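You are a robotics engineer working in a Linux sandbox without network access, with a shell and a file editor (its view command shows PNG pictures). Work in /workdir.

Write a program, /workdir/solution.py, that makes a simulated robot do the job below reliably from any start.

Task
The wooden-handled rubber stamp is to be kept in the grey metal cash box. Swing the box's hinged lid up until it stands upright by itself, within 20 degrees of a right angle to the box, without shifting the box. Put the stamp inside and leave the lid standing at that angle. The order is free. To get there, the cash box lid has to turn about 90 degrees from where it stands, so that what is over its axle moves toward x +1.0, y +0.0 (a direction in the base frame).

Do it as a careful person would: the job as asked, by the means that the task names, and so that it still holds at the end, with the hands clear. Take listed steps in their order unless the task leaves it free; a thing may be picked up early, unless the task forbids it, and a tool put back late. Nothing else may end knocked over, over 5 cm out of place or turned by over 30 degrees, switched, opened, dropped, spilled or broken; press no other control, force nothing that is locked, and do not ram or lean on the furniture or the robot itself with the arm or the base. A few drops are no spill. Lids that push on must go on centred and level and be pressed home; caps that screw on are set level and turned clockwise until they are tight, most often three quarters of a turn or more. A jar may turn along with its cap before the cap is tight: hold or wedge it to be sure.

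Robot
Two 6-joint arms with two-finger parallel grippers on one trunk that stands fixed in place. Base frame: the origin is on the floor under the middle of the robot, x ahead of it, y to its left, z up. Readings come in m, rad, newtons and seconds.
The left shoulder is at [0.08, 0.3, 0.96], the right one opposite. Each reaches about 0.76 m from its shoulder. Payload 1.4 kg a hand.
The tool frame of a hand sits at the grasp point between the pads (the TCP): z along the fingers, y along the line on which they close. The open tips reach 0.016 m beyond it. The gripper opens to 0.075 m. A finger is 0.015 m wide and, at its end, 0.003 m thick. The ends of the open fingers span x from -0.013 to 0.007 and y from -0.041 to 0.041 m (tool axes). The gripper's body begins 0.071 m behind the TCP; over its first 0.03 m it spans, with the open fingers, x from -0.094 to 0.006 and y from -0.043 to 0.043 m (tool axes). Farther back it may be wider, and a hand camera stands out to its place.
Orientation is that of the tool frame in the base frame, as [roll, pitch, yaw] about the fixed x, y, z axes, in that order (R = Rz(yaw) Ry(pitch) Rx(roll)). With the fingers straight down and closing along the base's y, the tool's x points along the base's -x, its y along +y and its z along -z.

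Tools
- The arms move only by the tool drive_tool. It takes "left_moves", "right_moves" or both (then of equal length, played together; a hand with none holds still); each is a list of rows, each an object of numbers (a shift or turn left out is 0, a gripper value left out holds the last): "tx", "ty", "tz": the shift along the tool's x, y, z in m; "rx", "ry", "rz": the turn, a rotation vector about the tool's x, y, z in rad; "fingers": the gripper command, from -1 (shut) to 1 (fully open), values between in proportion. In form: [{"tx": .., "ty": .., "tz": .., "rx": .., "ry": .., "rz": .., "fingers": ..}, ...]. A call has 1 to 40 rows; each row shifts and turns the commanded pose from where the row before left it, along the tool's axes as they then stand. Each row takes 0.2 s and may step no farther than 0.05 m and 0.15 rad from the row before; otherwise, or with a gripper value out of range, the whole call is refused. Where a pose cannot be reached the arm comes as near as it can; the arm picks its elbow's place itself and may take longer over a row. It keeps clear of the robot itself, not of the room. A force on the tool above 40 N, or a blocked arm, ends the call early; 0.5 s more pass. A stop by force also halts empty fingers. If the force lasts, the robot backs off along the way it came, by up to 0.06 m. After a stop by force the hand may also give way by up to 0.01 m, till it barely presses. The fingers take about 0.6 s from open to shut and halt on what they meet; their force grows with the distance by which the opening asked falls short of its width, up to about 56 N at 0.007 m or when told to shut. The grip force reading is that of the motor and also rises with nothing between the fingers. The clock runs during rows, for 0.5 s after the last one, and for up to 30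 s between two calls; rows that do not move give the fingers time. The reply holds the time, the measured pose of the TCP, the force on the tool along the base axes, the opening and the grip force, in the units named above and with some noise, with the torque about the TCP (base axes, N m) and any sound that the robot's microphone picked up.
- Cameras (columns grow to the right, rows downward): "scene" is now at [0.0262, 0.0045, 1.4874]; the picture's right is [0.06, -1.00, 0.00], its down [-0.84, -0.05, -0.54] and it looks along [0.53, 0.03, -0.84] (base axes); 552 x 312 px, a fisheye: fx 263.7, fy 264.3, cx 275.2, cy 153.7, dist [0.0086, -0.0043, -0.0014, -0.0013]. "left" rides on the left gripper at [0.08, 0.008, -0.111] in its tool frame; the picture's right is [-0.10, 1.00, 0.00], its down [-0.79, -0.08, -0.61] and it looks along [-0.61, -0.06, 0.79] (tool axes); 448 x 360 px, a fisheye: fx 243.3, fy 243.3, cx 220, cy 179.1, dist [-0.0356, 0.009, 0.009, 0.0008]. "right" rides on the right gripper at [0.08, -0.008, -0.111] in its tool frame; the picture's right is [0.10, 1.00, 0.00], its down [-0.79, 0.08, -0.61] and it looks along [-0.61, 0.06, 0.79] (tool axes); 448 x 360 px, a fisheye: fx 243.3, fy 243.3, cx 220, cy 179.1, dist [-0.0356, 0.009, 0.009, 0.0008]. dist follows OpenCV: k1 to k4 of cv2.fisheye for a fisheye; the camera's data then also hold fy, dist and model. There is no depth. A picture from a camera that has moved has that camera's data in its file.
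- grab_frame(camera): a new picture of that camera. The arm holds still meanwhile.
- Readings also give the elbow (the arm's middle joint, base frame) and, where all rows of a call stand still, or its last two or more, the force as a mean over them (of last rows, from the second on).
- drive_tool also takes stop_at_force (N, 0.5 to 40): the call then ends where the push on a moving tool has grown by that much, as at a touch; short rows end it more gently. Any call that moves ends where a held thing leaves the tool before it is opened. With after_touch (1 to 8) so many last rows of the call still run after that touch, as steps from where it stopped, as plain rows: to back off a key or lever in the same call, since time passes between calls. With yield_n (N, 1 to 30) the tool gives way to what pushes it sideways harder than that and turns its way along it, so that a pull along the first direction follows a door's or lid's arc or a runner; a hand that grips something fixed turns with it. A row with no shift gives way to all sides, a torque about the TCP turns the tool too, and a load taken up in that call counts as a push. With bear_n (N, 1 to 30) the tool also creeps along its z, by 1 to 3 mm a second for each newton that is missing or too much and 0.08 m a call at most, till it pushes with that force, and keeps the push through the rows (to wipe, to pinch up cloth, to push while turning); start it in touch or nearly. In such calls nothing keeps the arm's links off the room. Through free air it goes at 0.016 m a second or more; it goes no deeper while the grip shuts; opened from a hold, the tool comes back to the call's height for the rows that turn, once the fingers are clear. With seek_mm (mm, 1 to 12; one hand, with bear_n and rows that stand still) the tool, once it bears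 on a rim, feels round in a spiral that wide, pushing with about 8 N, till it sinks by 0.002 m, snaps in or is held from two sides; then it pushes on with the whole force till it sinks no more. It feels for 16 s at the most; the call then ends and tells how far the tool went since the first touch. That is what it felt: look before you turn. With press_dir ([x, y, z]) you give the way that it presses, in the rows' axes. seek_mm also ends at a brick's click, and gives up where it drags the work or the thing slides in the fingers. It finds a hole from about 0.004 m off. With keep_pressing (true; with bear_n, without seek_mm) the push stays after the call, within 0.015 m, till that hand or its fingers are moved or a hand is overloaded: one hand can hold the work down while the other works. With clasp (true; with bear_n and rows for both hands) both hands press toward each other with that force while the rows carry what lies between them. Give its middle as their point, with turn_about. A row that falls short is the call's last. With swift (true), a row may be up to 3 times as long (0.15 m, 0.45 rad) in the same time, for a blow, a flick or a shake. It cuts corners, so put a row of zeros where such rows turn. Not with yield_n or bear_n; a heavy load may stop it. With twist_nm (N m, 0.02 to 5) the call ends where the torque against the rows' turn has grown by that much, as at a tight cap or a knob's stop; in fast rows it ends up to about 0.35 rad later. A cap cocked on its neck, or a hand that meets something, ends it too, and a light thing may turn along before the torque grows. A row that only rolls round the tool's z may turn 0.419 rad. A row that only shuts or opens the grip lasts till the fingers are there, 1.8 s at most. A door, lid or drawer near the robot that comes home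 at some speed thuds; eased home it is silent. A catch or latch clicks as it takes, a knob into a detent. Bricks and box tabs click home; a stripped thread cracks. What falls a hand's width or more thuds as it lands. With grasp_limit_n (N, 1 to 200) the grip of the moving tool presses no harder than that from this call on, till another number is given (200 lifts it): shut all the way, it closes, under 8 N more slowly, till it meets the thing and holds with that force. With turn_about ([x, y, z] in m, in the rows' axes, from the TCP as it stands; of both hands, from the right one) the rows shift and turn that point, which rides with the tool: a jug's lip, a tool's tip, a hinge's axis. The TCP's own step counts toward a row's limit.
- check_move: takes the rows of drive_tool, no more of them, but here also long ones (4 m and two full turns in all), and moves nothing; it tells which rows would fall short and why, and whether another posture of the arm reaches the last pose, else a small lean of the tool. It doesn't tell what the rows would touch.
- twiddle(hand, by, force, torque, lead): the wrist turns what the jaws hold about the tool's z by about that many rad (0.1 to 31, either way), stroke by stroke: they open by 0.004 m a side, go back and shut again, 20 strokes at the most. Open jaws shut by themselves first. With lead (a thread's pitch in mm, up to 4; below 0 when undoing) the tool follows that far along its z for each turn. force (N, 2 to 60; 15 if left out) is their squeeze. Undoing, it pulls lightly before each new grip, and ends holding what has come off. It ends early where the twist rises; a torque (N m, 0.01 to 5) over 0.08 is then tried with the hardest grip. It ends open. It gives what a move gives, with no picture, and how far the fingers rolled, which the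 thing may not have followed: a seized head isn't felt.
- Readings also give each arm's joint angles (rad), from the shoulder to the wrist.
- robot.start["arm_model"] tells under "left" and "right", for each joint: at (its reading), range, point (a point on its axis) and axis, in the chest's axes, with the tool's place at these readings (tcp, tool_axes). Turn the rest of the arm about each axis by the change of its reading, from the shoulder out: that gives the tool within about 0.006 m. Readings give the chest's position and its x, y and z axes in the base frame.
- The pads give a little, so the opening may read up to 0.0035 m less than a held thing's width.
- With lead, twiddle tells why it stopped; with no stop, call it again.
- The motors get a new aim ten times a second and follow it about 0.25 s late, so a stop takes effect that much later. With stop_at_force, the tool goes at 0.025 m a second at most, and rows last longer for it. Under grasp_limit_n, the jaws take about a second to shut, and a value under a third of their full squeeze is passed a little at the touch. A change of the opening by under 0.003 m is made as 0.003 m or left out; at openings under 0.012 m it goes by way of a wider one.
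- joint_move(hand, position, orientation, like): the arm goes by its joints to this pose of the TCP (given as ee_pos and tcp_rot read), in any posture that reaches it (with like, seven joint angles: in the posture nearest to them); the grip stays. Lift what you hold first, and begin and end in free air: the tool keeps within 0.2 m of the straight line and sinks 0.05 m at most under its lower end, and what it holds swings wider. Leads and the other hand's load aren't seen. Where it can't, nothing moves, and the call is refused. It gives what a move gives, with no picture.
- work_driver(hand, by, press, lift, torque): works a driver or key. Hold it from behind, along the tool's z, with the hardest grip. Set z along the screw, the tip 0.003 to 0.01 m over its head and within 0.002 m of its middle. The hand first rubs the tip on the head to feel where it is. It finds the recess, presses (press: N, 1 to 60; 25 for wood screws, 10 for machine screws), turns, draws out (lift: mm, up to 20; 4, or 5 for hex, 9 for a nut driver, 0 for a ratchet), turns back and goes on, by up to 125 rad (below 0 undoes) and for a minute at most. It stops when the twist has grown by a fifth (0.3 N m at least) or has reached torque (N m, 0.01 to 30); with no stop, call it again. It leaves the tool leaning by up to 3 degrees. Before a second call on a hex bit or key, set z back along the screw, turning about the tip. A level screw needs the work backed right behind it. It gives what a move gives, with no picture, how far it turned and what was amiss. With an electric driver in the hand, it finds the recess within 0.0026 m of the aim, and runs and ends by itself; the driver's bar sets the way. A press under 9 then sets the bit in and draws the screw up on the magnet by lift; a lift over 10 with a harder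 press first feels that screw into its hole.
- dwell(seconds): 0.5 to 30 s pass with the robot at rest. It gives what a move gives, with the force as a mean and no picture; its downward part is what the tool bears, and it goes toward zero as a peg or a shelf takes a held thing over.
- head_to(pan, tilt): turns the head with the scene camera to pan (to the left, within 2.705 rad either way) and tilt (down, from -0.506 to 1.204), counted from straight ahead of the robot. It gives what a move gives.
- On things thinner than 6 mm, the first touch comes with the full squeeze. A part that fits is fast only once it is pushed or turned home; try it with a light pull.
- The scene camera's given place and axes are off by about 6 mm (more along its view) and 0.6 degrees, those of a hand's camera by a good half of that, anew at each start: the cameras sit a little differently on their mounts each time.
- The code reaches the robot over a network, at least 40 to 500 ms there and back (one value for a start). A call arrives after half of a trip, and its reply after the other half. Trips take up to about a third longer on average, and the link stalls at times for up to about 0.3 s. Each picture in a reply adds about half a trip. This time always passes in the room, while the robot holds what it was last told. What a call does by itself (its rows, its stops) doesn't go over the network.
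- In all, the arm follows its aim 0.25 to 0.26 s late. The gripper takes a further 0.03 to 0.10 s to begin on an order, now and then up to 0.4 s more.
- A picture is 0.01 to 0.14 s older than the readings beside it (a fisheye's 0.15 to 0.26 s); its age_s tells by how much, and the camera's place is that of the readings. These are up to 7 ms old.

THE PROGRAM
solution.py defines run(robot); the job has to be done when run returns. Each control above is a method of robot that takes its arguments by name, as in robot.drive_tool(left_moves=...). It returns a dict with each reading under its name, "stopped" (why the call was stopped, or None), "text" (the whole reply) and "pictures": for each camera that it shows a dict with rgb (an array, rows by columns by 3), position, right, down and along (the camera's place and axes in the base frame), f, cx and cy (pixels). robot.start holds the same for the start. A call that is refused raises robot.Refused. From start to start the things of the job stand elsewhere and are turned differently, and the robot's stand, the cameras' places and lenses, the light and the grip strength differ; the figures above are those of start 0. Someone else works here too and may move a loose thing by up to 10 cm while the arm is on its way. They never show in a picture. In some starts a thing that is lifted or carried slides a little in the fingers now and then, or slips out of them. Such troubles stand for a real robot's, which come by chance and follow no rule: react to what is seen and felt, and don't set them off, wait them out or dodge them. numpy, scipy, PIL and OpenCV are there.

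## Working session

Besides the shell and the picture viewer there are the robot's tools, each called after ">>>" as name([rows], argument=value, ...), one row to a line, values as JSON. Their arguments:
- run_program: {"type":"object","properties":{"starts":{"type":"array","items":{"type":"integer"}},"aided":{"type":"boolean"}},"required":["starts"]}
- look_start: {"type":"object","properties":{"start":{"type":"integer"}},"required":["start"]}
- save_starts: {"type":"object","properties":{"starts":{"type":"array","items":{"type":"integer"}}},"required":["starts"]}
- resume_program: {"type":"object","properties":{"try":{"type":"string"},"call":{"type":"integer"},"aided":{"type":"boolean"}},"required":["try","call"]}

Start 0 reads:
time: 0.0
left_ee_pos: [0.3969, 0.2997, 0.885]
left_tcp_rot: [3.135, 0.0, 3.134]
left_force: [-0.2, -0.5, 0.5]
left_ft_torque: [0.0, 0.01, 0.01]
left_opening: 0.0751
left_gripper_force: 0.0
left_joint angles: [0.005, 0.466, 0.0, 1.628, 1.047, 1.578, -0.003]
left_elbow: [0.199, 0.299, 1.1961]
right_ee_pos: [0.3935, -0.2981, 0.8844]
right_tcp_rot: [3.136, -0.015, -3.133]
right_force: [-0.3, -0.1, 0.1]
right_ft_torque: [-0.03, 0.0, 0.01]
right_opening: 0.0751
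right_gripper_force: 0.0
right_joint angles: [0.003, 0.468, 0.0, 1.63, 1.058, 1.566, -0.005]
right_elbow: [0.1991, -0.2988, 1.1959]
chest position: [0.0002, 0.0001, 0.9599]
chest axes: [[1.0, 0.0, 0.0], [0.0, 1.0, 0.0], [0.0, 0.0, 1.0]]
head pan, tilt: [0.063, 1.005]
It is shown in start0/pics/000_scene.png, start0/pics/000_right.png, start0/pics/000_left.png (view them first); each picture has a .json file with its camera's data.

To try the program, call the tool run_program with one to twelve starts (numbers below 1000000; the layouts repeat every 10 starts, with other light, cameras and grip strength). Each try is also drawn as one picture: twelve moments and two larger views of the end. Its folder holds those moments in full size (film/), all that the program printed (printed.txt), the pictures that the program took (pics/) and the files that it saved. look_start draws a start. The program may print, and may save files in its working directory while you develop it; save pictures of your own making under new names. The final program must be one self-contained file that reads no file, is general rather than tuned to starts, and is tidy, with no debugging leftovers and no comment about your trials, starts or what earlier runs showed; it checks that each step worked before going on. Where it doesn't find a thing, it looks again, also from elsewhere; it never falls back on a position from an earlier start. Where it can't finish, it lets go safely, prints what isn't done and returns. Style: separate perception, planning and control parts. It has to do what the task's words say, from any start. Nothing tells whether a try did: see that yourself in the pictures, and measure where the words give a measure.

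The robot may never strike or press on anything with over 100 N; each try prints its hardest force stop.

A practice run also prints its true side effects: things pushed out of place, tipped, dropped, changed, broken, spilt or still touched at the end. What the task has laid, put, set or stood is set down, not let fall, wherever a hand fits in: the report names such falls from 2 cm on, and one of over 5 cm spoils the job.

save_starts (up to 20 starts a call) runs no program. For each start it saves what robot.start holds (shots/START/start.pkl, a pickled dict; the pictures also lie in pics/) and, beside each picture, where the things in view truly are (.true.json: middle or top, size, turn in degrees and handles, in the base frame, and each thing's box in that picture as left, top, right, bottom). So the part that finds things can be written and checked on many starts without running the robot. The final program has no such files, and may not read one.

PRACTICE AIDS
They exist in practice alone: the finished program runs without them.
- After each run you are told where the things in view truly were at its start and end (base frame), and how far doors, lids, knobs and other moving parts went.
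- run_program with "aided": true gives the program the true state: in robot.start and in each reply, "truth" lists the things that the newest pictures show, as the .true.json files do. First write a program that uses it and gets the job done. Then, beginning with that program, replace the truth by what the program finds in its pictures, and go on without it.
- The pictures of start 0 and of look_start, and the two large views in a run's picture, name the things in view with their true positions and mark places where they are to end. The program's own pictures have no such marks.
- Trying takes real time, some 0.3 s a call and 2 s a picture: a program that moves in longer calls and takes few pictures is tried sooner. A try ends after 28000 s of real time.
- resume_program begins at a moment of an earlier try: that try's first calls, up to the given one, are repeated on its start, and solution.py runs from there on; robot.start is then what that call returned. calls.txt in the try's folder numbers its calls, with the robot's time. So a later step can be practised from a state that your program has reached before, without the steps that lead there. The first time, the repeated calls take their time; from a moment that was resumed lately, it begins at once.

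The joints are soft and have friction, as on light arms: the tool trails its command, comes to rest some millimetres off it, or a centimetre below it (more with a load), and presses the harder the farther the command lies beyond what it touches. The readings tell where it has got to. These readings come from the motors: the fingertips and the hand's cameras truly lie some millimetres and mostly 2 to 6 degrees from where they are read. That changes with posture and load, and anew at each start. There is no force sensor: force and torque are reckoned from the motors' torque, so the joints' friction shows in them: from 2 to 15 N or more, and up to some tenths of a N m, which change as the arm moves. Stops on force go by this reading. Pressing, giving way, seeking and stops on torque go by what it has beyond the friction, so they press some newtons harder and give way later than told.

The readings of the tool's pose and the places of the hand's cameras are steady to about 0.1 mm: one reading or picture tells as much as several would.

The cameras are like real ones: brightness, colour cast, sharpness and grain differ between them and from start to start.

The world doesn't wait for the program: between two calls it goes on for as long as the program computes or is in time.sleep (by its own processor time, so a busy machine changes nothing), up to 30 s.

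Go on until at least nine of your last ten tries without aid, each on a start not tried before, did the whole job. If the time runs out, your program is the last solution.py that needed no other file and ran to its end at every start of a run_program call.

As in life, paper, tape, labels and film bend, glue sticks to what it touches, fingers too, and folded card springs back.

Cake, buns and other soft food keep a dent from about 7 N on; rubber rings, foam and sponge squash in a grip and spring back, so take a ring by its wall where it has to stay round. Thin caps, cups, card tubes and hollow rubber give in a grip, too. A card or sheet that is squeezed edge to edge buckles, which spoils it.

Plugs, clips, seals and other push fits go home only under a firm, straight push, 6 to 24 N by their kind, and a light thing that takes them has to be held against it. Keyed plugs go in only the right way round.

```bash
cd /workdir; ls -laR . | head -50; cat start0/pics/*.json; python3 -c "import numpy, scipy, cv2; print(numpy.__version__, scipy.__version__, cv2.__version__)"; nproc; free -g
```

```text
.:
total 16
drwxr-xr-x  4 agent agent 4096 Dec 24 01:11 .
drwxr-xr-x 22 root  root  4096 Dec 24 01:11 ..
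drwxr-xr-x  2 agent agent 4096 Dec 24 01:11 pics
drwxr-xr-x  3 agent agent 4096 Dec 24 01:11 start0

./pics:
total 8
drwxr-xr-x 2 agent agent 4096 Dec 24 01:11 .
drwxr-xr-x 4 agent agent 4096 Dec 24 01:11 ..

./start0:
total 12
drwxr-xr-x 3 agent agent 4096 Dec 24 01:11 .
drwxr-xr-x 4 agent agent 4096 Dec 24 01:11 ..
drwxr-xr-x 2 agent agent 4096 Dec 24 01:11 pics

./start0/pics:
total 732
drwxr-xr-x 2 agent agent   4096 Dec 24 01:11 .
drwxr-xr-x 3 agent agent   4096 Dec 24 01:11 ..
-rw-r--r-- 1 agent agent    272 Jan  1  1970 000_left.json
-rw-r--r-- 1 agent agent 221461 Jan  1  1970 000_left.png
-rw-r--r-- 1 agent agent    269 Jan  1  1970 000_right.json
-rw-r--r-- 1 agent agent 206915 Jan  1  1970 000_right.png
-rw-r--r-- 1 agent agent    276 Jan  1  1970 000_scene.json
-rw-r--r-- 1 agent agent 291140 Jan  1  1970 000_scene.png
{"position": [0.3168, 0.3091, 0.9968], "right": [0.1041, 0.9945, 0.0059], "down": [0.7867, -0.086, 0.6113], "along": [0.6085, -0.0589, -0.7914], "f": 243.3, "cx": 220.0, "cy": 179.1, "fy": 243.3, "dist": [-0.0356, 0.009, 0.009, 0.0008], "model": "fisheye", "age_s": 0.192}{"position": [0.3156, -0.3067, 0.9966], "right": [-0.108, 0.9942, 0.0062], "down": [0.7958, 0.0827, 0.5999], "along": [0.5959, 0.0696, -0.8], "f": 243.3, "cx": 220.0, "cy": 179.1, "fy": 243.3, "dist": [-0.0356, 0.009, 0.009, 0.0008], "model": "fisheye", "age_s": 0.172}{"position": [0.0262, 0.0045, 1.4874], "right": [0.0621, -0.9981, 0.0], "down": [-0.8431, -0.0524, -0.5353], "along": [0.5342, 0.0332, -0.8447], "f": 263.7, "cx": 275.2, "cy": 153.7, "fy": 264.3, "dist": [0.0086, -0.0043, -0.0014, -0.0013], "model": "fisheye", "age_s": 0.197}2.3.5 1.16.1 4.12.0
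2
               total        used        free      shared  buff/cache   available
Mem:               3           0           3           0           0           3
Swap:              0           0           0
```

View /workdir/start0/pics/000_scene.png

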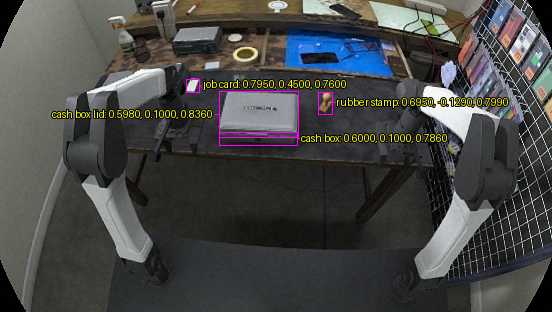

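View /workdir/start0/pics/000_right.png

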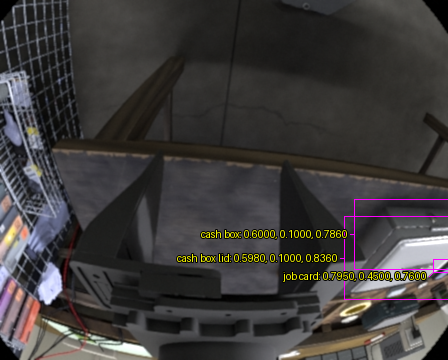

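View /workdir/start0/pics/000_left.png

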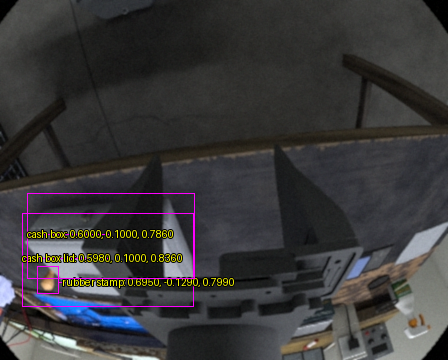

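>>> save_starts(starts=[0,1,2,3,4,5,6,7,8,9,10,11,12,13,14,15,16,17,18,19])

```text
shots/0: start.pkl, pics/000_scene.true.json, pics/000_right.true.json, pics/000_left.true.json
shots/1: start.pkl, pics/000_scene.true.json, pics/000_right.true.json, pics/000_left.true.json
shots/2: start.pkl, pics/000_scene.true.json, pics/000_right.true.json, pics/000_left.true.json
shots/3: start.pkl, pics/000_scene.true.json, pics/000_right.true.json, pics/000_left.true.json
shots/4: start.pkl, pics/000_scene.true.json, pics/000_right.true.json, pics/000_left.true.json
shots/5: start.pkl, pics/000_scene.true.json, pics/000_right.true.json, pics/000_left.true.json
shots/6: start.pkl, pics/000_scene.true.json, pics/000_right.true.json, pics/000_left.true.json
shots/7: start.pkl, pics/000_scene.true.json, pics/000_right.true.json, pics/000_left.true.json
shots/8: start.pkl, pics/000_scene.true.json, pics/000_right.true.json, pics/000_left.true.json
shots/9: start.pkl, pics/000_scene.true.json, pics/000_right.true.json, pics/000_left.true.json
shots/10: start.pkl, pics/000_scene.true.json, pics/000_right.true.json, pics/000_left.true.json
shots/11: start.pkl, pics/000_scene.true.json, pics/000_right.true.json, pics/000_left.true.json
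shots/12: start.pkl, pics/000_scene.true.json, pics/000_right.true.json, pics/000_left.true.json
shots/13: start.pkl, pics/000_scene.true.json, pics/000_right.true.json, pics/000_left.true.json
shots/14: start.pkl, pics/000_scene.true.json, pics/000_right.true.json, pics/000_left.true.json
shots/15: start.pkl, pics/000_scene.true.json, pics/000_right.true.json, pics/000_left.true.json
shots/16: start.pkl, pics/000_scene.true.json, pics/000_right.true.json, pics/000_left.true.json
shots/17: start.pkl, pics/000_scene.true.json, pics/000_right.true.json, pics/000_left.true.json
shots/18: start.pkl, pics/000_scene.true.json, pics/000_right.true.json, pics/000_left.true.json
shots/19: start.pkl, pics/000_scene.true.json, pics/000_right.true.json, pics/000_left.true.json
```

```bash
cd /workdir; ls shots/0 shots/0/pics; cat shots/0/pics/000_scene.true.json; echo; python3 -c "
import pickle
d=pickle.load(open('shots/0/start.pkl','rb'))
for k,v in d.items():
    if k=='pictures':
        for c,p in v.items(): print(c,{a:(b if a!='rgb' else b.shape) for a,b in p.items()})
    else: print(k,':',v)
"
```

```text
shots/0:
pics
start.pkl

shots/0/pics:
000_left.json
000_left.png
000_left.true.json
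000_right.json
000_right.png
000_right.true.json
000_scene.json
000_scene.png
000_scene.true.json
{"time_s": 0.0, "things": [{"name": "cash box lid", "centre": [0.598, 0.1, 0.836], "handles": [[0.513, 0.1, 0.82]], "moves": "turns", "axis": [0.0, 1.0, 0.0], "pivot": [0.686, 0.1, 0.814], "now": -0.0, "shut_open": [0.0, 105.0], "box": [219, 91, 298, 137]}, {"name": "rubber stamp", "centre": [0.695, -0.129, 0.799], "size": [0.062, 0.032, 0.078], "yaw": -28.0, "tilt": 0, "foot_top_z": [0.76, 0.838], "handles": [[0.695, -0.129, 0.821]], "box": [318, 92, 332, 114]}, {"name": "cash box", "centre": [0.6, 0.1, 0.786], "size": [0.25, 0.168, 0.053], "yaw": -90.0, "tilt": 0, "foot_top_z": [0.76, 0.813], "box": [219, 132, 297, 145]}, {"name": "job card", "centre": [0.795, 0.45, 0.76], "size": [0.127, 0.076, 0.0], "yaw": -90.0, "tilt": 0, "foot_top_z": [0.76, 0.76], "box": [186, 79, 199, 92]}]}
stopped : None
text : time: 0.0
left_ee_pos: [0.3969, 0.2997, 0.885]
left_tcp_rot: [3.135, 0.0, 3.134]
left_force: [-0.2, -0.5, 0.5]
left_ft_torque: [0.0, 0.01, 0.01]
left_opening: 0.0751
left_gripper_force: 0.0
left_joint angles: [0.005, 0.466, 0.0, 1.628, 1.047, 1.578, -0.003]
left_elbow: [0.199, 0.299, 1.1961]
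right_ee_pos: [0.3935, -0.2981, 0.8844]
right_tcp_rot: [3.136, -0.015, -3.133]
right_force: [-0.3, -0.1, 0.1]
right_ft_torque: [-0.03, 0.0, 0.01]
right_opening: 0.0751
right_gripper_force: 0.0
right_joint angles: [0.003, 0.468, 0.0, 1.63, 1.058, 1.566, -0.005]
right_elbow: [0.1991, -0.2988, 1.1959]
chest position: [0.0002, 0.0001, 0.9599]
chest axes: [[1.0, 0.0, 0.0], [0.0, 1.0, 0.0], [0.0, 0.0, 1.0]]
head pan, tilt: [0.063, 1.005]
time : 0.0
left_ee_pos : [0.3969, 0.2997, 0.885]
left_tcp_rot : [3.135, 0.0, 3.134]
left_force : [-0.2, -0.5, 0.5]
left_ft_torque : [0.0, 0.01, 0.01]
left_opening : 0.0751
left_gripper_force : 0.0
left_joint angles : [0.005, 0.466, 0.0, 1.628, 1.047, 1.578, -0.003]
left_elbow : [0.199, 0.299, 1.1961]
right_ee_pos : [0.3935, -0.2981, 0.8844]
right_tcp_rot : [3.136, -0.015, -3.133]
right_force : [-0.3, -0.1, 0.1]
right_ft_torque : [-0.03, 0.0, 0.01]
right_opening : 0.0751
right_gripper_force : 0.0
right_joint angles : [0.003, 0.468, 0.0, 1.63, 1.058, 1.566, -0.005]
right_elbow : [0.1991, -0.2988, 1.1959]
chest position : [0.0002, 0.0001, 0.9599]
chest axes : [[1.0, 0.0, 0.0], [0.0, 1.0, 0.0], [0.0, 0.0, 1.0]]
head pan, tilt : [0.063, 1.005]
scene {'position': array([0.0262, 0.0045, 1.4874]), 'right': array([ 0.0621, -0.9981,  0.    ]), 'down': array([-0.8431, -0.0524, -0.5353]), 'along': array([ 0.5342,  0.0332, -0.8447]), 'f': 263.7, 'cx': 275.2, 'cy': 153.7, 'fy': 264.3, 'dist': array([ 0.0086, -0.0043, -0.0014, -0.0013]), 'model': 'fisheye', 'age_s': 0.197, 'rgb': (312, 552, 3)}
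right {'position': array([ 0.3156, -0.3067,  0.9966]), 'right': array([-0.108 ,  0.9942,  0.0062]), 'down': array([0.7958, 0.0827, 0.5999]), 'along': array([ 0.5959,  0.0696, -0.8   ]), 'f': 243.3, 'cx': 220.0, 'cy': 179.1, 'fy': 243.3, 'dist': array([-0.0356,  0.009 ,  0.009 ,  0.0008]), 'model': 'fisheye', 'age_s': 0.172, 'rgb': (360, 448, 3)}
left {'position': array([0.3168, 0.3091, 0.9968]), 'right': array([0.1041, 0.9945, 0.0059]), 'down': array([ 0.7867, -0.086 ,  0.6113]), 'along': array([ 0.6085, -0.0589, -0.7914]), 'f': 243.3, 'cx': 220.0, 'cy': 179.1, 'fy': 243.3, 'dist': array([-0.0356,  0.009 ,  0.009 ,  0.0008]), 'model': 'fisheye', 'age_s': 0.192, 'rgb': (360, 448, 3)}
arm_model : {'left': {'at': [0.00454, 0.46583, 0.0, 1.62926, 1.04667, 1.57743, -0.00314], 'range': [[-2.58309, 3.01942], [-1.53589, 2.05949], [0.0, 0.0], [0.03491, 3.05433], [-1.53589, 1.53589], [0.03491, 3.10669], [-2.05949, 2.05949]], 'point': [[0.06, 0.3, -0.0409], [0.08, 0.2999, 0.0], [0.08, 0.2999, 0.0], [0.1986, 0.2994, 0.2359], [0.4407, 0.2983, 0.1652], [0.4802, 0.2981, 0.0912], [0.4407, 0.2985, 0.0559]], 'axis': [[0.0, 0.0, -1.0], [0.0045, 1.0, 0.0], [0.0, 0.0, 0.0], [0.0045, 1.0, 0.0], [0.0045, 1.0, 0.0], [1.0, -0.0045, -0.0002], [0.0002, -0.0067, 1.0]], 'slides': [False, False, False, False, False, False, False], 'tcp': [0.3967, 0.2997, -0.0751], 'tool_axes': [[-1.0, 0.0076, 0.0002], [0.0076, 0.9999, 0.0067], [-0.0002, 0.0067, -1.0]]}, 'right': {'at': [0.00401, 0.46845, 0.0, 1.62996, 1.05837, 1.56591, -0.00541], 'range': [[-2.58309, 3.01942], [-1.53589, 2.05949], [0.0, 0.0], [0.03491, 3.05433], [-1.53589, 1.53589], [0.03491, 3.10669], [-2.05949, 2.05949]], 'point': [[0.06, -0.3, -0.0409], [0.08, -0.2999, 0.0], [0.08, -0.2999, 0.0], [0.1992, -0.2994, 0.2355], [0.4411, -0.2984, 0.164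], [0.4795, -0.2983, 0.0894], [0.4394, -0.2983, 0.0547]], 'axis': [[0.0, 0.0, 1.0], [-0.0041, 1.0, 0.0], [0.0, 0.0, 0.0], [-0.0041, 1.0, 0.0], [-0.0041, 1.0, 0.0], [-0.9999, -0.0041, 0.0154], [-0.0154, 0.0048, -0.9999]], 'slides': [False, False, False, False, False, False, False], 'tcp': [0.3934, -0.2981, -0.0756], 'tool_axes': [[-0.9998, -0.0095, 0.0153], [-0.0094, 0.9999, 0.0049], [-0.0154, 0.0048, -0.9999]]}}
```

```bash
cd /workdir; for i in $(seq 0 19); do echo "== $i"; cat shots/$i/pics/000_scene.true.json; echo; done
```

```text
== 0
{"time_s": 0.0, "things": [{"name": "cash box lid", "centre": [0.598, 0.1, 0.836], "handles": [[0.513, 0.1, 0.82]], "moves": "turns", "axis": [0.0, 1.0, 0.0], "pivot": [0.686, 0.1, 0.814], "now": -0.0, "shut_open": [0.0, 105.0], "box": [219, 91, 298, 137]}, {"name": "rubber stamp", "centre": [0.695, -0.129, 0.799], "size": [0.062, 0.032, 0.078], "yaw": -28.0, "tilt": 0, "foot_top_z": [0.76, 0.838], "handles": [[0.695, -0.129, 0.821]], "box": [318, 92, 332, 114]}, {"name": "cash box", "centre": [0.6, 0.1, 0.786], "size": [0.25, 0.168, 0.053], "yaw": -90.0, "tilt": 0, "foot_top_z": [0.76, 0.813], "box": [219, 132, 297, 145]}, {"name": "job card", "centre": [0.795, 0.45, 0.76], "size": [0.127, 0.076, 0.0], "yaw": -90.0, "tilt": 0, "foot_top_z": [0.76, 0.76], "box": [186, 79, 199, 92]}]}
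== 1
{"time_s": 0.0, "things": [{"name": "cash box lid", "centre": [0.598, 0.15, 0.836], "handles": [[0.513, 0.15, 0.82]], "moves": "turns", "axis": [0.0, 1.0, 0.0], "pivot": [0.686, 0.15, 0.814], "now": -0.0, "shut_open": [0.0, 105.0], "box": [281, 172, 366, 238]}, {"name": "rubber stamp", "centre": [0.65, -0.163, 0.799], "size": [0.062, 0.032, 0.078], "yaw": -25.0, "tilt": 0, "foot_top_z": [0.76, 0.838], "handles": [[0.65, -0.163, 0.821]], "box": [400, 217, 419, 239]}, {"name": "cash box", "centre": [0.6, 0.15, 0.786], "size": [0.25, 0.168, 0.053], "yaw": -90.0, "tilt": 0, "foot_top_z": [0.76, 0.813], "box": [281, 207, 355, 244]}]}
== 2
{"time_s": 0.0, "things": [{"name": "cash box lid", "centre": [0.498, 0.15, 0.836], "handles": [[0.413, 0.15, 0.82]], "moves": "turns", "axis": [0.0, 1.0, 0.0], "pivot": [0.586, 0.15, 0.814], "now": -0.0, "shut_open": [0.0, 105.0], "box": [186, 72, 270, 121]}, {"name": "rubber stamp", "centre": [0.549, -0.115, 0.799], "size": [0.062, 0.032, 0.078], "yaw": -176.0, "tilt": 0, "foot_top_z": [0.76, 0.838], "handles": [[0.549, -0.115, 0.821]], "box": [307, 79, 320, 103]}, {"name": "cash box", "centre": [0.5, 0.15, 0.786], "size": [0.25, 0.168, 0.053], "yaw": -90.0, "tilt": 0, "foot_top_z": [0.76, 0.813], "box": [189, 119, 269, 127]}, {"name": "phone main board", "centre": [0.74, 0.26, 0.761], "size": [0.06, 0.044, 0.002], "yaw": -78.0, "tilt": 0, "foot_top_z": [0.76, 0.762], "box": [202, 50, 219, 61]}, {"name": "job card", "centre": [0.695, 0.5, 0.76], "size": [0.127, 0.076, 0.0], "yaw": -90.0, "tilt": 0, "foot_top_z": [0.76, 0.76], "box": [136, 61, 152, 77]}, {"name": "screen cleaning sponge", "centre": [0.8, 0.39, 0.77], "corners": [[0.826, 0.363, 0.77], [0.815, 0.424, 0.77], [0.774, 0.417, 0.77], [0.785, 0.356, 0.77]], "top_z": 0.78, "box":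 [173, 40, 191, 53]}]}
== 3
{"time_s": 0.0, "things": [{"name": "cash box lid", "centre": [0.598, 0.15, 0.836], "handles": [[0.513, 0.15, 0.82]], "moves": "turns", "axis": [0.0, 1.0, 0.0], "pivot": [0.686, 0.15, 0.814], "now": -0.0, "shut_open": [0.0, 105.0], "box": [165, 108, 242, 158]}, {"name": "rubber stamp", "centre": [0.711, -0.085, 0.799], "size": [0.062, 0.032, 0.078], "yaw": 19.0, "tilt": 0, "foot_top_z": [0.76, 0.838], "handles": [[0.711, -0.085, 0.821]], "box": [262, 97, 276, 119]}, {"name": "cash box", "centre": [0.6, 0.15, 0.786], "size": [0.25, 0.168, 0.053], "yaw": -90.0, "tilt": 0, "foot_top_z": [0.76, 0.813], "box": [168, 116, 242, 165]}]}
== 4
{"time_s": 0.0, "things": [{"name": "cash box lid", "centre": [0.598, 0.1, 0.836], "handles": [[0.513, 0.1, 0.82]], "moves": "turns", "axis": [0.0, 1.0, 0.0], "pivot": [0.686, 0.1, 0.814], "now": -0.0, "shut_open": [0.0, 105.0], "box": [227, 48, 309, 94]}, {"name": "rubber stamp", "centre": [0.657, -0.175, 0.799], "size": [0.062, 0.032, 0.078], "yaw": 105.0, "tilt": 0, "foot_top_z": [0.76, 0.838], "handles": [[0.657, -0.175, 0.821]], "box": [339, 61, 358, 81]}, {"name": "cash box", "centre": [0.6, 0.1, 0.786], "size": [0.25, 0.168, 0.053], "yaw": -90.0, "tilt": 0, "foot_top_z": [0.76, 0.813], "box": [228, 88, 306, 103]}, {"name": "job card", "centre": [0.795, 0.45, 0.76], "size": [0.127, 0.076, 0.0], "yaw": -90.0, "tilt": 0, "foot_top_z": [0.76, 0.76], "box": [190, 35, 209, 49]}]}
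== 5
{"time_s": 0.0, "things": [{"name": "cash box lid", "centre": [0.598, 0.15, 0.836], "handles": [[0.513, 0.15, 0.82]], "moves": "turns", "axis": [0.0, 1.0, 0.0], "pivot": [0.686, 0.15, 0.814], "now": -0.0, "shut_open": [0.0, 105.0], "box": [252, 93, 335, 149]}, {"name": "rubber stamp", "centre": [0.664, -0.042, 0.799], "size": [0.062, 0.032, 0.078], "yaw": 86.0, "tilt": 0, "foot_top_z": [0.76, 0.838], "handles": [[0.664, -0.042, 0.821]], "box": [340, 114, 358, 135]}, {"name": "cash box", "centre": [0.6, 0.15, 0.786], "size": [0.25, 0.168, 0.053], "yaw": -90.0, "tilt": 0, "foot_top_z": [0.76, 0.813], "box": [252, 129, 325, 155]}]}
== 6
{"time_s": 0.0, "things": [{"name": "cash box lid", "centre": [0.548, 0.05, 0.836], "handles": [[0.463, 0.05, 0.82]], "moves": "turns", "axis": [0.0, 1.0, 0.0], "pivot": [0.636, 0.05, 0.814], "now": -0.0, "shut_open": [0.0, 105.0], "box": [174, 170, 258, 231]}, {"name": "rubber stamp", "centre": [0.71, -0.196, 0.799], "size": [0.062, 0.032, 0.078], "yaw": -79.0, "tilt": 0, "foot_top_z": [0.76, 0.838], "handles": [[0.71, -0.196, 0.821]], "box": [267, 147, 286, 167]}, {"name": "cash box", "centre": [0.55, 0.05, 0.786], "size": [0.25, 0.168, 0.053], "yaw": -90.0, "tilt": 0, "foot_top_z": [0.76, 0.813], "box": [179, 210, 258, 237]}, {"name": "job card", "centre": [0.745, 0.4, 0.76], "size": [0.127, 0.076, 0.0], "yaw": -90.0, "tilt": 0, "foot_top_z": [0.76, 0.76], "box": [114, 172, 144, 193]}, {"name": "phone main board", "centre": [0.79, 0.16, 0.761], "size": [0.06, 0.044, 0.002], "yaw": -78.0, "tilt": 0, "foot_top_z": [0.76, 0.762], "box": [177, 157, 192, 170]}]}
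== 7
{"time_s": 0.0, "things": [{"name": "cash box lid", "centre": [0.598, 0.1, 0.836], "handles": [[0.513, 0.1, 0.82]], "moves": "turns", "axis": [0.0, 1.0, 0.0], "pivot": [0.686, 0.1, 0.814], "now": -0.0, "shut_open": [0.0, 105.0], "box": [251, 221, 334, 278]}, {"name": "rubber stamp", "centre": [0.682, -0.16, 0.799], "size": [0.062, 0.032, 0.078], "yaw": 177.0, "tilt": 0, "foot_top_z": [0.76, 0.838], "handles": [[0.682, -0.16, 0.821]], "box": [363, 237, 376, 260]}, {"name": "cash box", "centre": [0.6, 0.1, 0.786], "size": [0.25, 0.168, 0.053], "yaw": -90.0, "tilt": 0, "foot_top_z": [0.76, 0.813], "box": [252, 260, 328, 285]}, {"name": "job card", "centre": [0.795, 0.45, 0.76], "size": [0.127, 0.076, 0.0], "yaw": -90.0, "tilt": 0, "foot_top_z": [0.76, 0.76], "box": [228, 202, 240, 215]}]}
== 8
{"time_s": 0.0, "things": [{"name": "cash box lid", "centre": [0.548, 0.05, 0.836], "handles": [[0.463, 0.05, 0.82]], "moves": "turns", "axis": [0.0, 1.0, 0.0], "pivot": [0.636, 0.05, 0.814], "now": -0.0, "shut_open": [0.0, 105.0], "box": [293, 80, 381, 149]}, {"name": "rubber stamp", "centre": [0.601, -0.148, 0.799], "size": [0.062, 0.032, 0.078], "yaw": 138.0, "tilt": 0, "foot_top_z": [0.76, 0.838], "handles": [[0.601, -0.148, 0.821]], "box": [382, 118, 403, 139]}, {"name": "cash box", "centre": [0.55, 0.05, 0.786], "size": [0.25, 0.168, 0.053], "yaw": -90.0, "tilt": 0, "foot_top_z": [0.76, 0.813], "box": [293, 120, 366, 154]}, {"name": "job card", "centre": [0.745, 0.4, 0.76], "size": [0.127, 0.076, 0.0], "yaw": -90.0, "tilt": 0, "foot_top_z": [0.76, 0.76], "box": [254, 50, 284, 67]}, {"name": "phone main board", "centre": [0.79, 0.16, 0.761], "size": [0.06, 0.044, 0.002], "yaw": -78.0, "tilt": 0, "foot_top_z": [0.76, 0.762], "box": [317, 63, 333, 74]}]}
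== 9
{"time_s": 0.0, "things": [{"name": "cash box lid", "centre": [0.548, 0.1, 0.836], "handles": [[0.463, 0.1, 0.82]], "moves": "turns", "axis": [0.0, 1.0, 0.0], "pivot": [0.636, 0.1, 0.814], "now": -0.0, "shut_open": [0.0, 105.0], "box": [182, 106, 261, 159]}, {"name": "rubber stamp", "centre": [0.679, -0.085, 0.799], "size": [0.062, 0.032, 0.078], "yaw": -78.0, "tilt": 0, "foot_top_z": [0.76, 0.838], "handles": [[0.679, -0.085, 0.821]], "box": [264, 92, 282, 112]}, {"name": "cash box", "centre": [0.55, 0.1, 0.786], "size": [0.25, 0.168, 0.053], "yaw": -90.0, "tilt": 0, "foot_top_z": [0.76, 0.813], "box": [184, 150, 261, 167]}, {"name": "job card", "centre": [0.745, 0.45, 0.76], "size": [0.127, 0.076, 0.0], "yaw": -90.0, "tilt": 0, "foot_top_z": [0.76, 0.76], "box": [140, 106, 155, 121]}, {"name": "phone main board", "centre": [0.79, 0.21, 0.761], "size": [0.06, 0.044, 0.002], "yaw": -78.0, "tilt": 0, "foot_top_z": [0.76, 0.762], "box": [188, 91, 203, 103]}]}
== 10
{"time_s": 0.0, "things": [{"name": "cash box lid", "centre": [0.598, 0.1, 0.836], "handles": [[0.513, 0.1, 0.82]], "moves": "turns", "axis": [0.0, 1.0, 0.0], "pivot": [0.686, 0.1, 0.814], "now": -0.0, "shut_open": [0.0, 105.0], "box": [122, 170, 202, 243]}, {"name": "rubber stamp", "centre": [0.695, -0.129, 0.799], "size": [0.062, 0.032, 0.078], "yaw": -28.0, "tilt": 0, "foot_top_z": [0.76, 0.838], "handles": [[0.695, -0.129, 0.821]], "box": [210, 156, 222, 178]}, {"name": "cash box", "centre": [0.6, 0.1, 0.786], "size": [0.25, 0.168, 0.053], "yaw": -90.0, "tilt": 0, "foot_top_z": [0.76, 0.813], "box": [130, 206, 204, 247]}, {"name": "job card", "centre": [0.795, 0.45, 0.76], "size": [0.127, 0.076, 0.0], "yaw": -90.0, "tilt": 0, "foot_top_z": [0.76, 0.76], "box": [81, 189, 97, 211]}]}
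== 11
{"time_s": 0.0, "things": [{"name": "cash box lid", "centre": [0.598, 0.15, 0.836], "handles": [[0.513, 0.15, 0.82]], "moves": "turns", "axis": [0.0, 1.0, 0.0], "pivot": [0.686, 0.15, 0.814], "now": -0.0, "shut_open": [0.0, 105.0], "box": [225, 133, 306, 183]}, {"name": "rubber stamp", "centre": [0.65, -0.163, 0.799], "size": [0.062, 0.032, 0.078], "yaw": -25.0, "tilt": 0, "foot_top_z": [0.76, 0.838], "handles": [[0.65, -0.163, 0.821]], "box": [348, 154, 364, 176]}, {"name": "cash box", "centre": [0.6, 0.15, 0.786], "size": [0.25, 0.168, 0.053], "yaw": -90.0, "tilt": 0, "foot_top_z": [0.76, 0.813], "box": [227, 172, 301, 191]}]}
== 12
{"time_s": 0.0, "things": [{"name": "cash box lid", "centre": [0.498, 0.15, 0.836], "handles": [[0.413, 0.15, 0.82]], "moves": "turns", "axis": [0.0, 1.0, 0.0], "pivot": [0.586, 0.15, 0.814], "now": -0.0, "shut_open": [0.0, 105.0], "box": [207, 76, 295, 131]}, {"name": "rubber stamp", "centre": [0.549, -0.115, 0.799], "size": [0.062, 0.032, 0.078], "yaw": -176.0, "tilt": 0, "foot_top_z": [0.76, 0.838], "handles": [[0.549, -0.115, 0.821]], "box": [329, 96, 343, 118]}, {"name": "cash box", "centre": [0.5, 0.15, 0.786], "size": [0.25, 0.168, 0.053], "yaw": -90.0, "tilt": 0, "foot_top_z": [0.76, 0.813], "box": [209, 120, 288, 137]}, {"name": "phone main board", "centre": [0.74, 0.26, 0.761], "size": [0.06, 0.044, 0.002], "yaw": -78.0, "tilt": 0, "foot_top_z": [0.76, 0.762], "box": [229, 55, 246, 65]}, {"name": "job card", "centre": [0.695, 0.5, 0.76], "size": [0.127, 0.076, 0.0], "yaw": -90.0, "tilt": 0, "foot_top_z": [0.76, 0.76], "box": [161, 57, 175, 72]}, {"name": "screen cleaning sponge", "centre": [0.8, 0.39, 0.77], "corners": [[0.826, 0.363, 0.77], [0.815, 0.424, 0.77], [0.774, 0.417, 0.77], [0.785, 0.356, 0.77]], "top_z": 0.78, "box":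 [202, 41, 219, 51]}]}
== 13
{"time_s": 0.0, "things": [{"name": "cash box lid", "centre": [0.598, 0.15, 0.836], "handles": [[0.513, 0.15, 0.82]], "moves": "turns", "axis": [0.0, 1.0, 0.0], "pivot": [0.686, 0.15, 0.814], "now": -0.0, "shut_open": [0.0, 105.0], "box": [165, 41, 244, 96]}, {"name": "rubber stamp", "centre": [0.711, -0.085, 0.799], "size": [0.062, 0.032, 0.078], "yaw": 19.0, "tilt": 0, "foot_top_z": [0.76, 0.838], "handles": [[0.711, -0.085, 0.821]], "box": [262, 30, 276, 52]}, {"name": "cash box", "centre": [0.6, 0.15, 0.786], "size": [0.25, 0.168, 0.053], "yaw": -90.0, "tilt": 0, "foot_top_z": [0.76, 0.813], "box": [168, 70, 243, 103]}]}
== 14
{"time_s": 0.0, "things": [{"name": "cash box lid", "centre": [0.598, 0.1, 0.836], "handles": [[0.513, 0.1, 0.82]], "moves": "turns", "axis": [0.0, 1.0, 0.0], "pivot": [0.686, 0.1, 0.814], "now": -0.0, "shut_open": [0.0, 105.0], "box": [118, 134, 197, 207]}, {"name": "rubber stamp", "centre": [0.657, -0.175, 0.799], "size": [0.062, 0.032, 0.078], "yaw": 105.0, "tilt": 0, "foot_top_z": [0.76, 0.838], "handles": [[0.657, -0.175, 0.821]], "box": [217, 120, 234, 141]}, {"name": "cash box", "centre": [0.6, 0.1, 0.786], "size": [0.25, 0.168, 0.053], "yaw": -90.0, "tilt": 0, "foot_top_z": [0.76, 0.813], "box": [127, 170, 198, 211]}, {"name": "job card", "centre": [0.795, 0.45, 0.76], "size": [0.127, 0.076, 0.0], "yaw": -90.0, "tilt": 0, "foot_top_z": [0.76, 0.76], "box": [71, 160, 90, 185]}]}
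== 15
{"time_s": 0.0, "things": [{"name": "cash box lid", "centre": [0.598, 0.15, 0.836], "handles": [[0.513, 0.15, 0.82]], "moves": "turns", "axis": [0.0, 1.0, 0.0], "pivot": [0.686, 0.15, 0.814], "now": -0.0, "shut_open": [0.0, 105.0], "box": [294, 155, 378, 221]}, {"name": "rubber stamp", "centre": [0.664, -0.042, 0.799], "size": [0.062, 0.032, 0.078], "yaw": 86.0, "tilt": 0, "foot_top_z": [0.76, 0.838], "handles": [[0.664, -0.042, 0.821]], "box": [379, 190, 397, 212]}, {"name": "cash box", "centre": [0.6, 0.15, 0.786], "size": [0.25, 0.168, 0.053], "yaw": -90.0, "tilt": 0, "foot_top_z": [0.76, 0.813], "box": [294, 189, 363, 227]}]}
== 16
{"time_s": 0.0, "things": [{"name": "cash box lid", "centre": [0.548, 0.05, 0.836], "handles": [[0.463, 0.05, 0.82]], "moves": "turns", "axis": [0.0, 1.0, 0.0], "pivot": [0.636, 0.05, 0.814], "now": -0.0, "shut_open": [0.0, 105.0], "box": [191, 86, 274, 142]}, {"name": "rubber stamp", "centre": [0.71, -0.196, 0.799], "size": [0.062, 0.032, 0.078], "yaw": -79.0, "tilt": 0, "foot_top_z": [0.76, 0.838], "handles": [[0.71, -0.196, 0.821]], "box": [286, 66, 304, 87]}, {"name": "cash box", "centre": [0.55, 0.05, 0.786], "size": [0.25, 0.168, 0.053], "yaw": -90.0, "tilt": 0, "foot_top_z": [0.76, 0.813], "box": [194, 130, 273, 149]}, {"name": "job card", "centre": [0.745, 0.4, 0.76], "size": [0.127, 0.076, 0.0], "yaw": -90.0, "tilt": 0, "foot_top_z": [0.76, 0.76], "box": [131, 89, 160, 107]}, {"name": "phone main board", "centre": [0.79, 0.16, 0.761], "size": [0.06, 0.044, 0.002], "yaw": -78.0, "tilt": 0, "foot_top_z": [0.76, 0.762], "box": [194, 73, 211, 86]}]}
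== 17
{"time_s": 0.0, "things": [{"name": "cash box lid", "centre": [0.598, 0.1, 0.836], "handles": [[0.513, 0.1, 0.82]], "moves": "turns", "axis": [0.0, 1.0, 0.0], "pivot": [0.686, 0.1, 0.814], "now": -0.0, "shut_open": [0.0, 105.0], "box": [282, 32, 370, 95]}, {"name": "rubber stamp", "centre": [0.682, -0.16, 0.799], "size": [0.062, 0.032, 0.078], "yaw": 177.0, "tilt": 0, "foot_top_z": [0.76, 0.838], "handles": [[0.682, -0.16, 0.821]], "box": [391, 68, 409, 92]}, {"name": "cash box", "centre": [0.6, 0.1, 0.786], "size": [0.25, 0.168, 0.053], "yaw": -90.0, "tilt": 0, "foot_top_z": [0.76, 0.813], "box": [281, 67, 356, 101]}, {"name": "job card", "centre": [0.795, 0.45, 0.76], "size": [0.127, 0.076, 0.0], "yaw": -90.0, "tilt": 0, "foot_top_z": [0.76, 0.76], "box": [255, 11, 275, 24]}]}
== 18
{"time_s": 0.0, "things": [{"name": "cash box lid", "centre": [0.548, 0.05, 0.836], "handles": [[0.463, 0.05, 0.82]], "moves": "turns", "axis": [0.0, 1.0, 0.0], "pivot": [0.636, 0.05, 0.814], "now": -0.0, "shut_open": [0.0, 105.0], "box": [198, 250, 285, 303]}, {"name": "rubber stamp", "centre": [0.601, -0.148, 0.799], "size": [0.062, 0.032, 0.078], "yaw": 138.0, "tilt": 0, "foot_top_z": [0.76, 0.838], "handles": [[0.601, -0.148, 0.821]], "box": [293, 256, 311, 279]}, {"name": "cash box", "centre": [0.55, 0.05, 0.786], "size": [0.25, 0.168, 0.053], "yaw": -90.0, "tilt": 0, "foot_top_z": [0.76, 0.813], "box": [203, 294, 285, 310]}, {"name": "job card", "centre": [0.745, 0.4, 0.76], "size": [0.127, 0.076, 0.0], "yaw": -90.0, "tilt": 0, "foot_top_z": [0.76, 0.76], "box": [146, 236, 177, 255]}, {"name": "phone main board", "centre": [0.79, 0.16, 0.761], "size": [0.06, 0.044, 0.002], "yaw": -78.0, "tilt": 0, "foot_top_z": [0.76, 0.762], "box": [210, 232, 226, 243]}]}
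== 19
{"time_s": 0.0, "things": [{"name": "cash box lid", "centre": [0.548, 0.1, 0.836], "handles": [[0.463, 0.1, 0.82]], "moves": "turns", "axis": [0.0, 1.0, 0.0], "pivot": [0.636, 0.1, 0.814], "now": -0.0, "shut_open": [0.0, 105.0], "box": [157, 94, 238, 156]}, {"name": "rubber stamp", "centre": [0.679, -0.085, 0.799], "size": [0.062, 0.032, 0.078], "yaw": -78.0, "tilt": 0, "foot_top_z": [0.76, 0.838], "handles": [[0.679, -0.085, 0.821]], "box": [236, 78, 255, 100]}, {"name": "cash box", "centre": [0.55, 0.1, 0.786], "size": [0.25, 0.168, 0.053], "yaw": -90.0, "tilt": 0, "foot_top_z": [0.76, 0.813], "box": [162, 137, 238, 163]}, {"name": "job card", "centre": [0.745, 0.45, 0.76], "size": [0.127, 0.076, 0.0], "yaw": -90.0, "tilt": 0, "foot_top_z": [0.76, 0.76], "box": [108, 105, 127, 122]}, {"name": "phone main board", "centre": [0.79, 0.21, 0.761], "size": [0.06, 0.044, 0.002], "yaw": -78.0, "tilt": 0, "foot_top_z": [0.76, 0.762], "box": [159, 86, 175, 99]}]}
```

```bash
cd /workdir; mkdir -p dev view; cat > dev/mont.py <<'E'
import sys, cv2, numpy as np
def mont(imgs, cols, scale=1.0, labels=None):
    imgs=[cv2.resize(i,None,fx=scale,fy=scale,interpolation=cv2.INTER_CUBIC if scale>1 else cv2.INTER_AREA) for i in imgs]
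    h=max(i.shape[0] for i in imgs); w=max(i.shape[1] for i in imgs)
    rows=(len(imgs)+cols-1)//cols
    out=np.zeros((rows*h,cols*w,3),np.uint8)
    for k,i in enumerate(imgs):
        r,c=divmod(k,cols); out[r*h:r*h+i.shape[0],c*w:c*w+i.shape[1]]=i
        if labels: cv2.putText(out,str(labels[k]),(c*w+3,r*h+14),0,0.45,(0,255,255),1)
    return out
if __name__=='__main__':
    out,cols,scale=sys.argv[1],int(sys.argv[2]),float(sys.argv[3])
    fs=sys.argv[4:]
    cv2.imwrite(out,mont([cv2.imread(f) for f in fs],cols,scale,['/'.join(f.split('/')[-3:]).replace('pics/','').replace('.png','') for f in fs]))
E
python3 dev/mont.py view/a.png 3 1 $(for i in $(seq 0 11); do echo shots/$i/pics/000_scene.png; done)
python3 - <<'E'
import sys; sys.path.insert(0,'dev')
from mont import *
import json,pickle
ims=[]
for i in range(12):
    d=pickle.load(open(f'shots/{i}/start.pkl','rb'))
    t=json.load(open(f'shots/{i}/pics/000_scene.true.json'))['things']
    b=t[0]['box']
    im=d['pictures']['scene']['rgb'][:,:,::-1]
    im=cv2.copyMakeBorder(im,50,50,50,50,0)
    ims.append(im[b[1]+50-25:b[1]+50+80,b[0]+50-10:b[0]+50+150])
    p=d['pictures']['scene']
    print(i,d['head pan, tilt'],d['chest position'],d['left_ee_pos'],d['right_ee_pos'],p['position'],p['f'],p['cx'],p['cy'],p['rgb'].shape,d['pictures']['left']['f'],d['pictures']['left']['rgb'].shape)
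cv2.imwrite('view/b.png',mont(ims,3,3.5,range(12)))
E
```

```text
0 [0.063, 1.005] [0.0002, 0.0001, 0.9599] [0.3969, 0.2997, 0.885] [0.3935, -0.2981, 0.8844] [0.0262 0.0045 1.4874] 263.7 275.2 153.7 (312, 552, 3) 243.3 (360, 448, 3)
1 [0.482, 0.709] [-0.0001, 0.0002, 0.96] [0.3974, 0.2978, 0.8866] [0.3943, -0.2982, 0.885] [0.0328 0.0413 1.5115] 263.7 275.2 153.7 (312, 552, 3) 243.3 (360, 448, 3)
2 [0.021, 1.143] [-0.0001, -0.0, 0.9599] [0.398, 0.2994, 0.8855] [0.3966, -0.3017, 0.8845] [1.6500e-02 1.3000e-03 1.4782e+00] 263.7 275.2 153.7 (312, 552, 3) 243.3 (360, 448, 3)
3 [-0.126, 0.967] [-0.0001, -0.0, 0.96] [0.3981, 0.2999, 0.8855] [0.3993, -0.2972, 0.8844] [ 0.0284 -0.0094  1.4902] 263.7 275.2 153.7 (312, 552, 3) 243.3 (360, 448, 3)
4 [0.117, 1.157] [-0.0001, 0.0, 0.96] [0.3937, 0.2973, 0.8873] [0.3987, -0.2978, 0.884] [0.0151 0.0072 1.4773] 263.7 275.2 153.7 (312, 552, 3) 243.3 (360, 448, 3)
5 [0.318, 0.983] [-0.0001, -0.0001, 0.9599] [0.3977, 0.2987, 0.8866] [0.3986, -0.3, 0.8854] [0.0243 0.0231 1.4892] 263.7 275.2 153.7 (312, 552, 3) 243.3 (360, 448, 3)
6 [-0.248, 0.78] [-0.0001, -0.0001, 0.9599] [0.3983, 0.303, 0.8851] [0.3959, -0.3024, 0.8836] [ 0.0371 -0.021   1.5053] 263.7 275.2 153.7 (312, 552, 3) 243.3 (360, 448, 3)
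7 [0.255, 0.541] [0.0001, 0.0, 0.9601] [0.3975, 0.2995, 0.8864] [0.3977, -0.3005, 0.8857] [0.046  0.024  1.5271] 263.7 275.2 153.7 (312, 552, 3) 243.3 (360, 448, 3)
8 [0.424, 1.084] [-0.0, -0.0, 0.9599] [0.3955, 0.3026, 0.8869] [0.3979, -0.3007, 0.8843] [0.015  0.0276 1.482 ] 263.7 275.2 153.7 (312, 552, 3) 243.3 (360, 448, 3)
9 [-0.14, 1.002] [0.0001, -0.0, 0.9601] [0.3972, 0.2997, 0.8852] [0.3995, -0.2974, 0.8845] [ 0.026  -0.0101  1.4878] 263.7 275.2 153.7 (312, 552, 3) 243.3 (360, 448, 3)
10 [-0.466, 0.796] [0.0, -0.0, 0.96] [0.3969, 0.2979, 0.8861] [0.3959, -0.2991, 0.8853] [ 0.0299 -0.0382  1.504 ] 263.7 275.2 153.7 (312, 552, 3) 243.3 (360, 448, 3)
11 [0.194, 0.855] [0.0, 0.0, 0.9599] [0.3974, 0.2992, 0.8863] [0.3936, -0.3008, 0.8847] [0.0342 0.0158 1.499 ] 263.7 275.2 153.7 (312, 552, 3) 243.3 (360, 448, 3)
```

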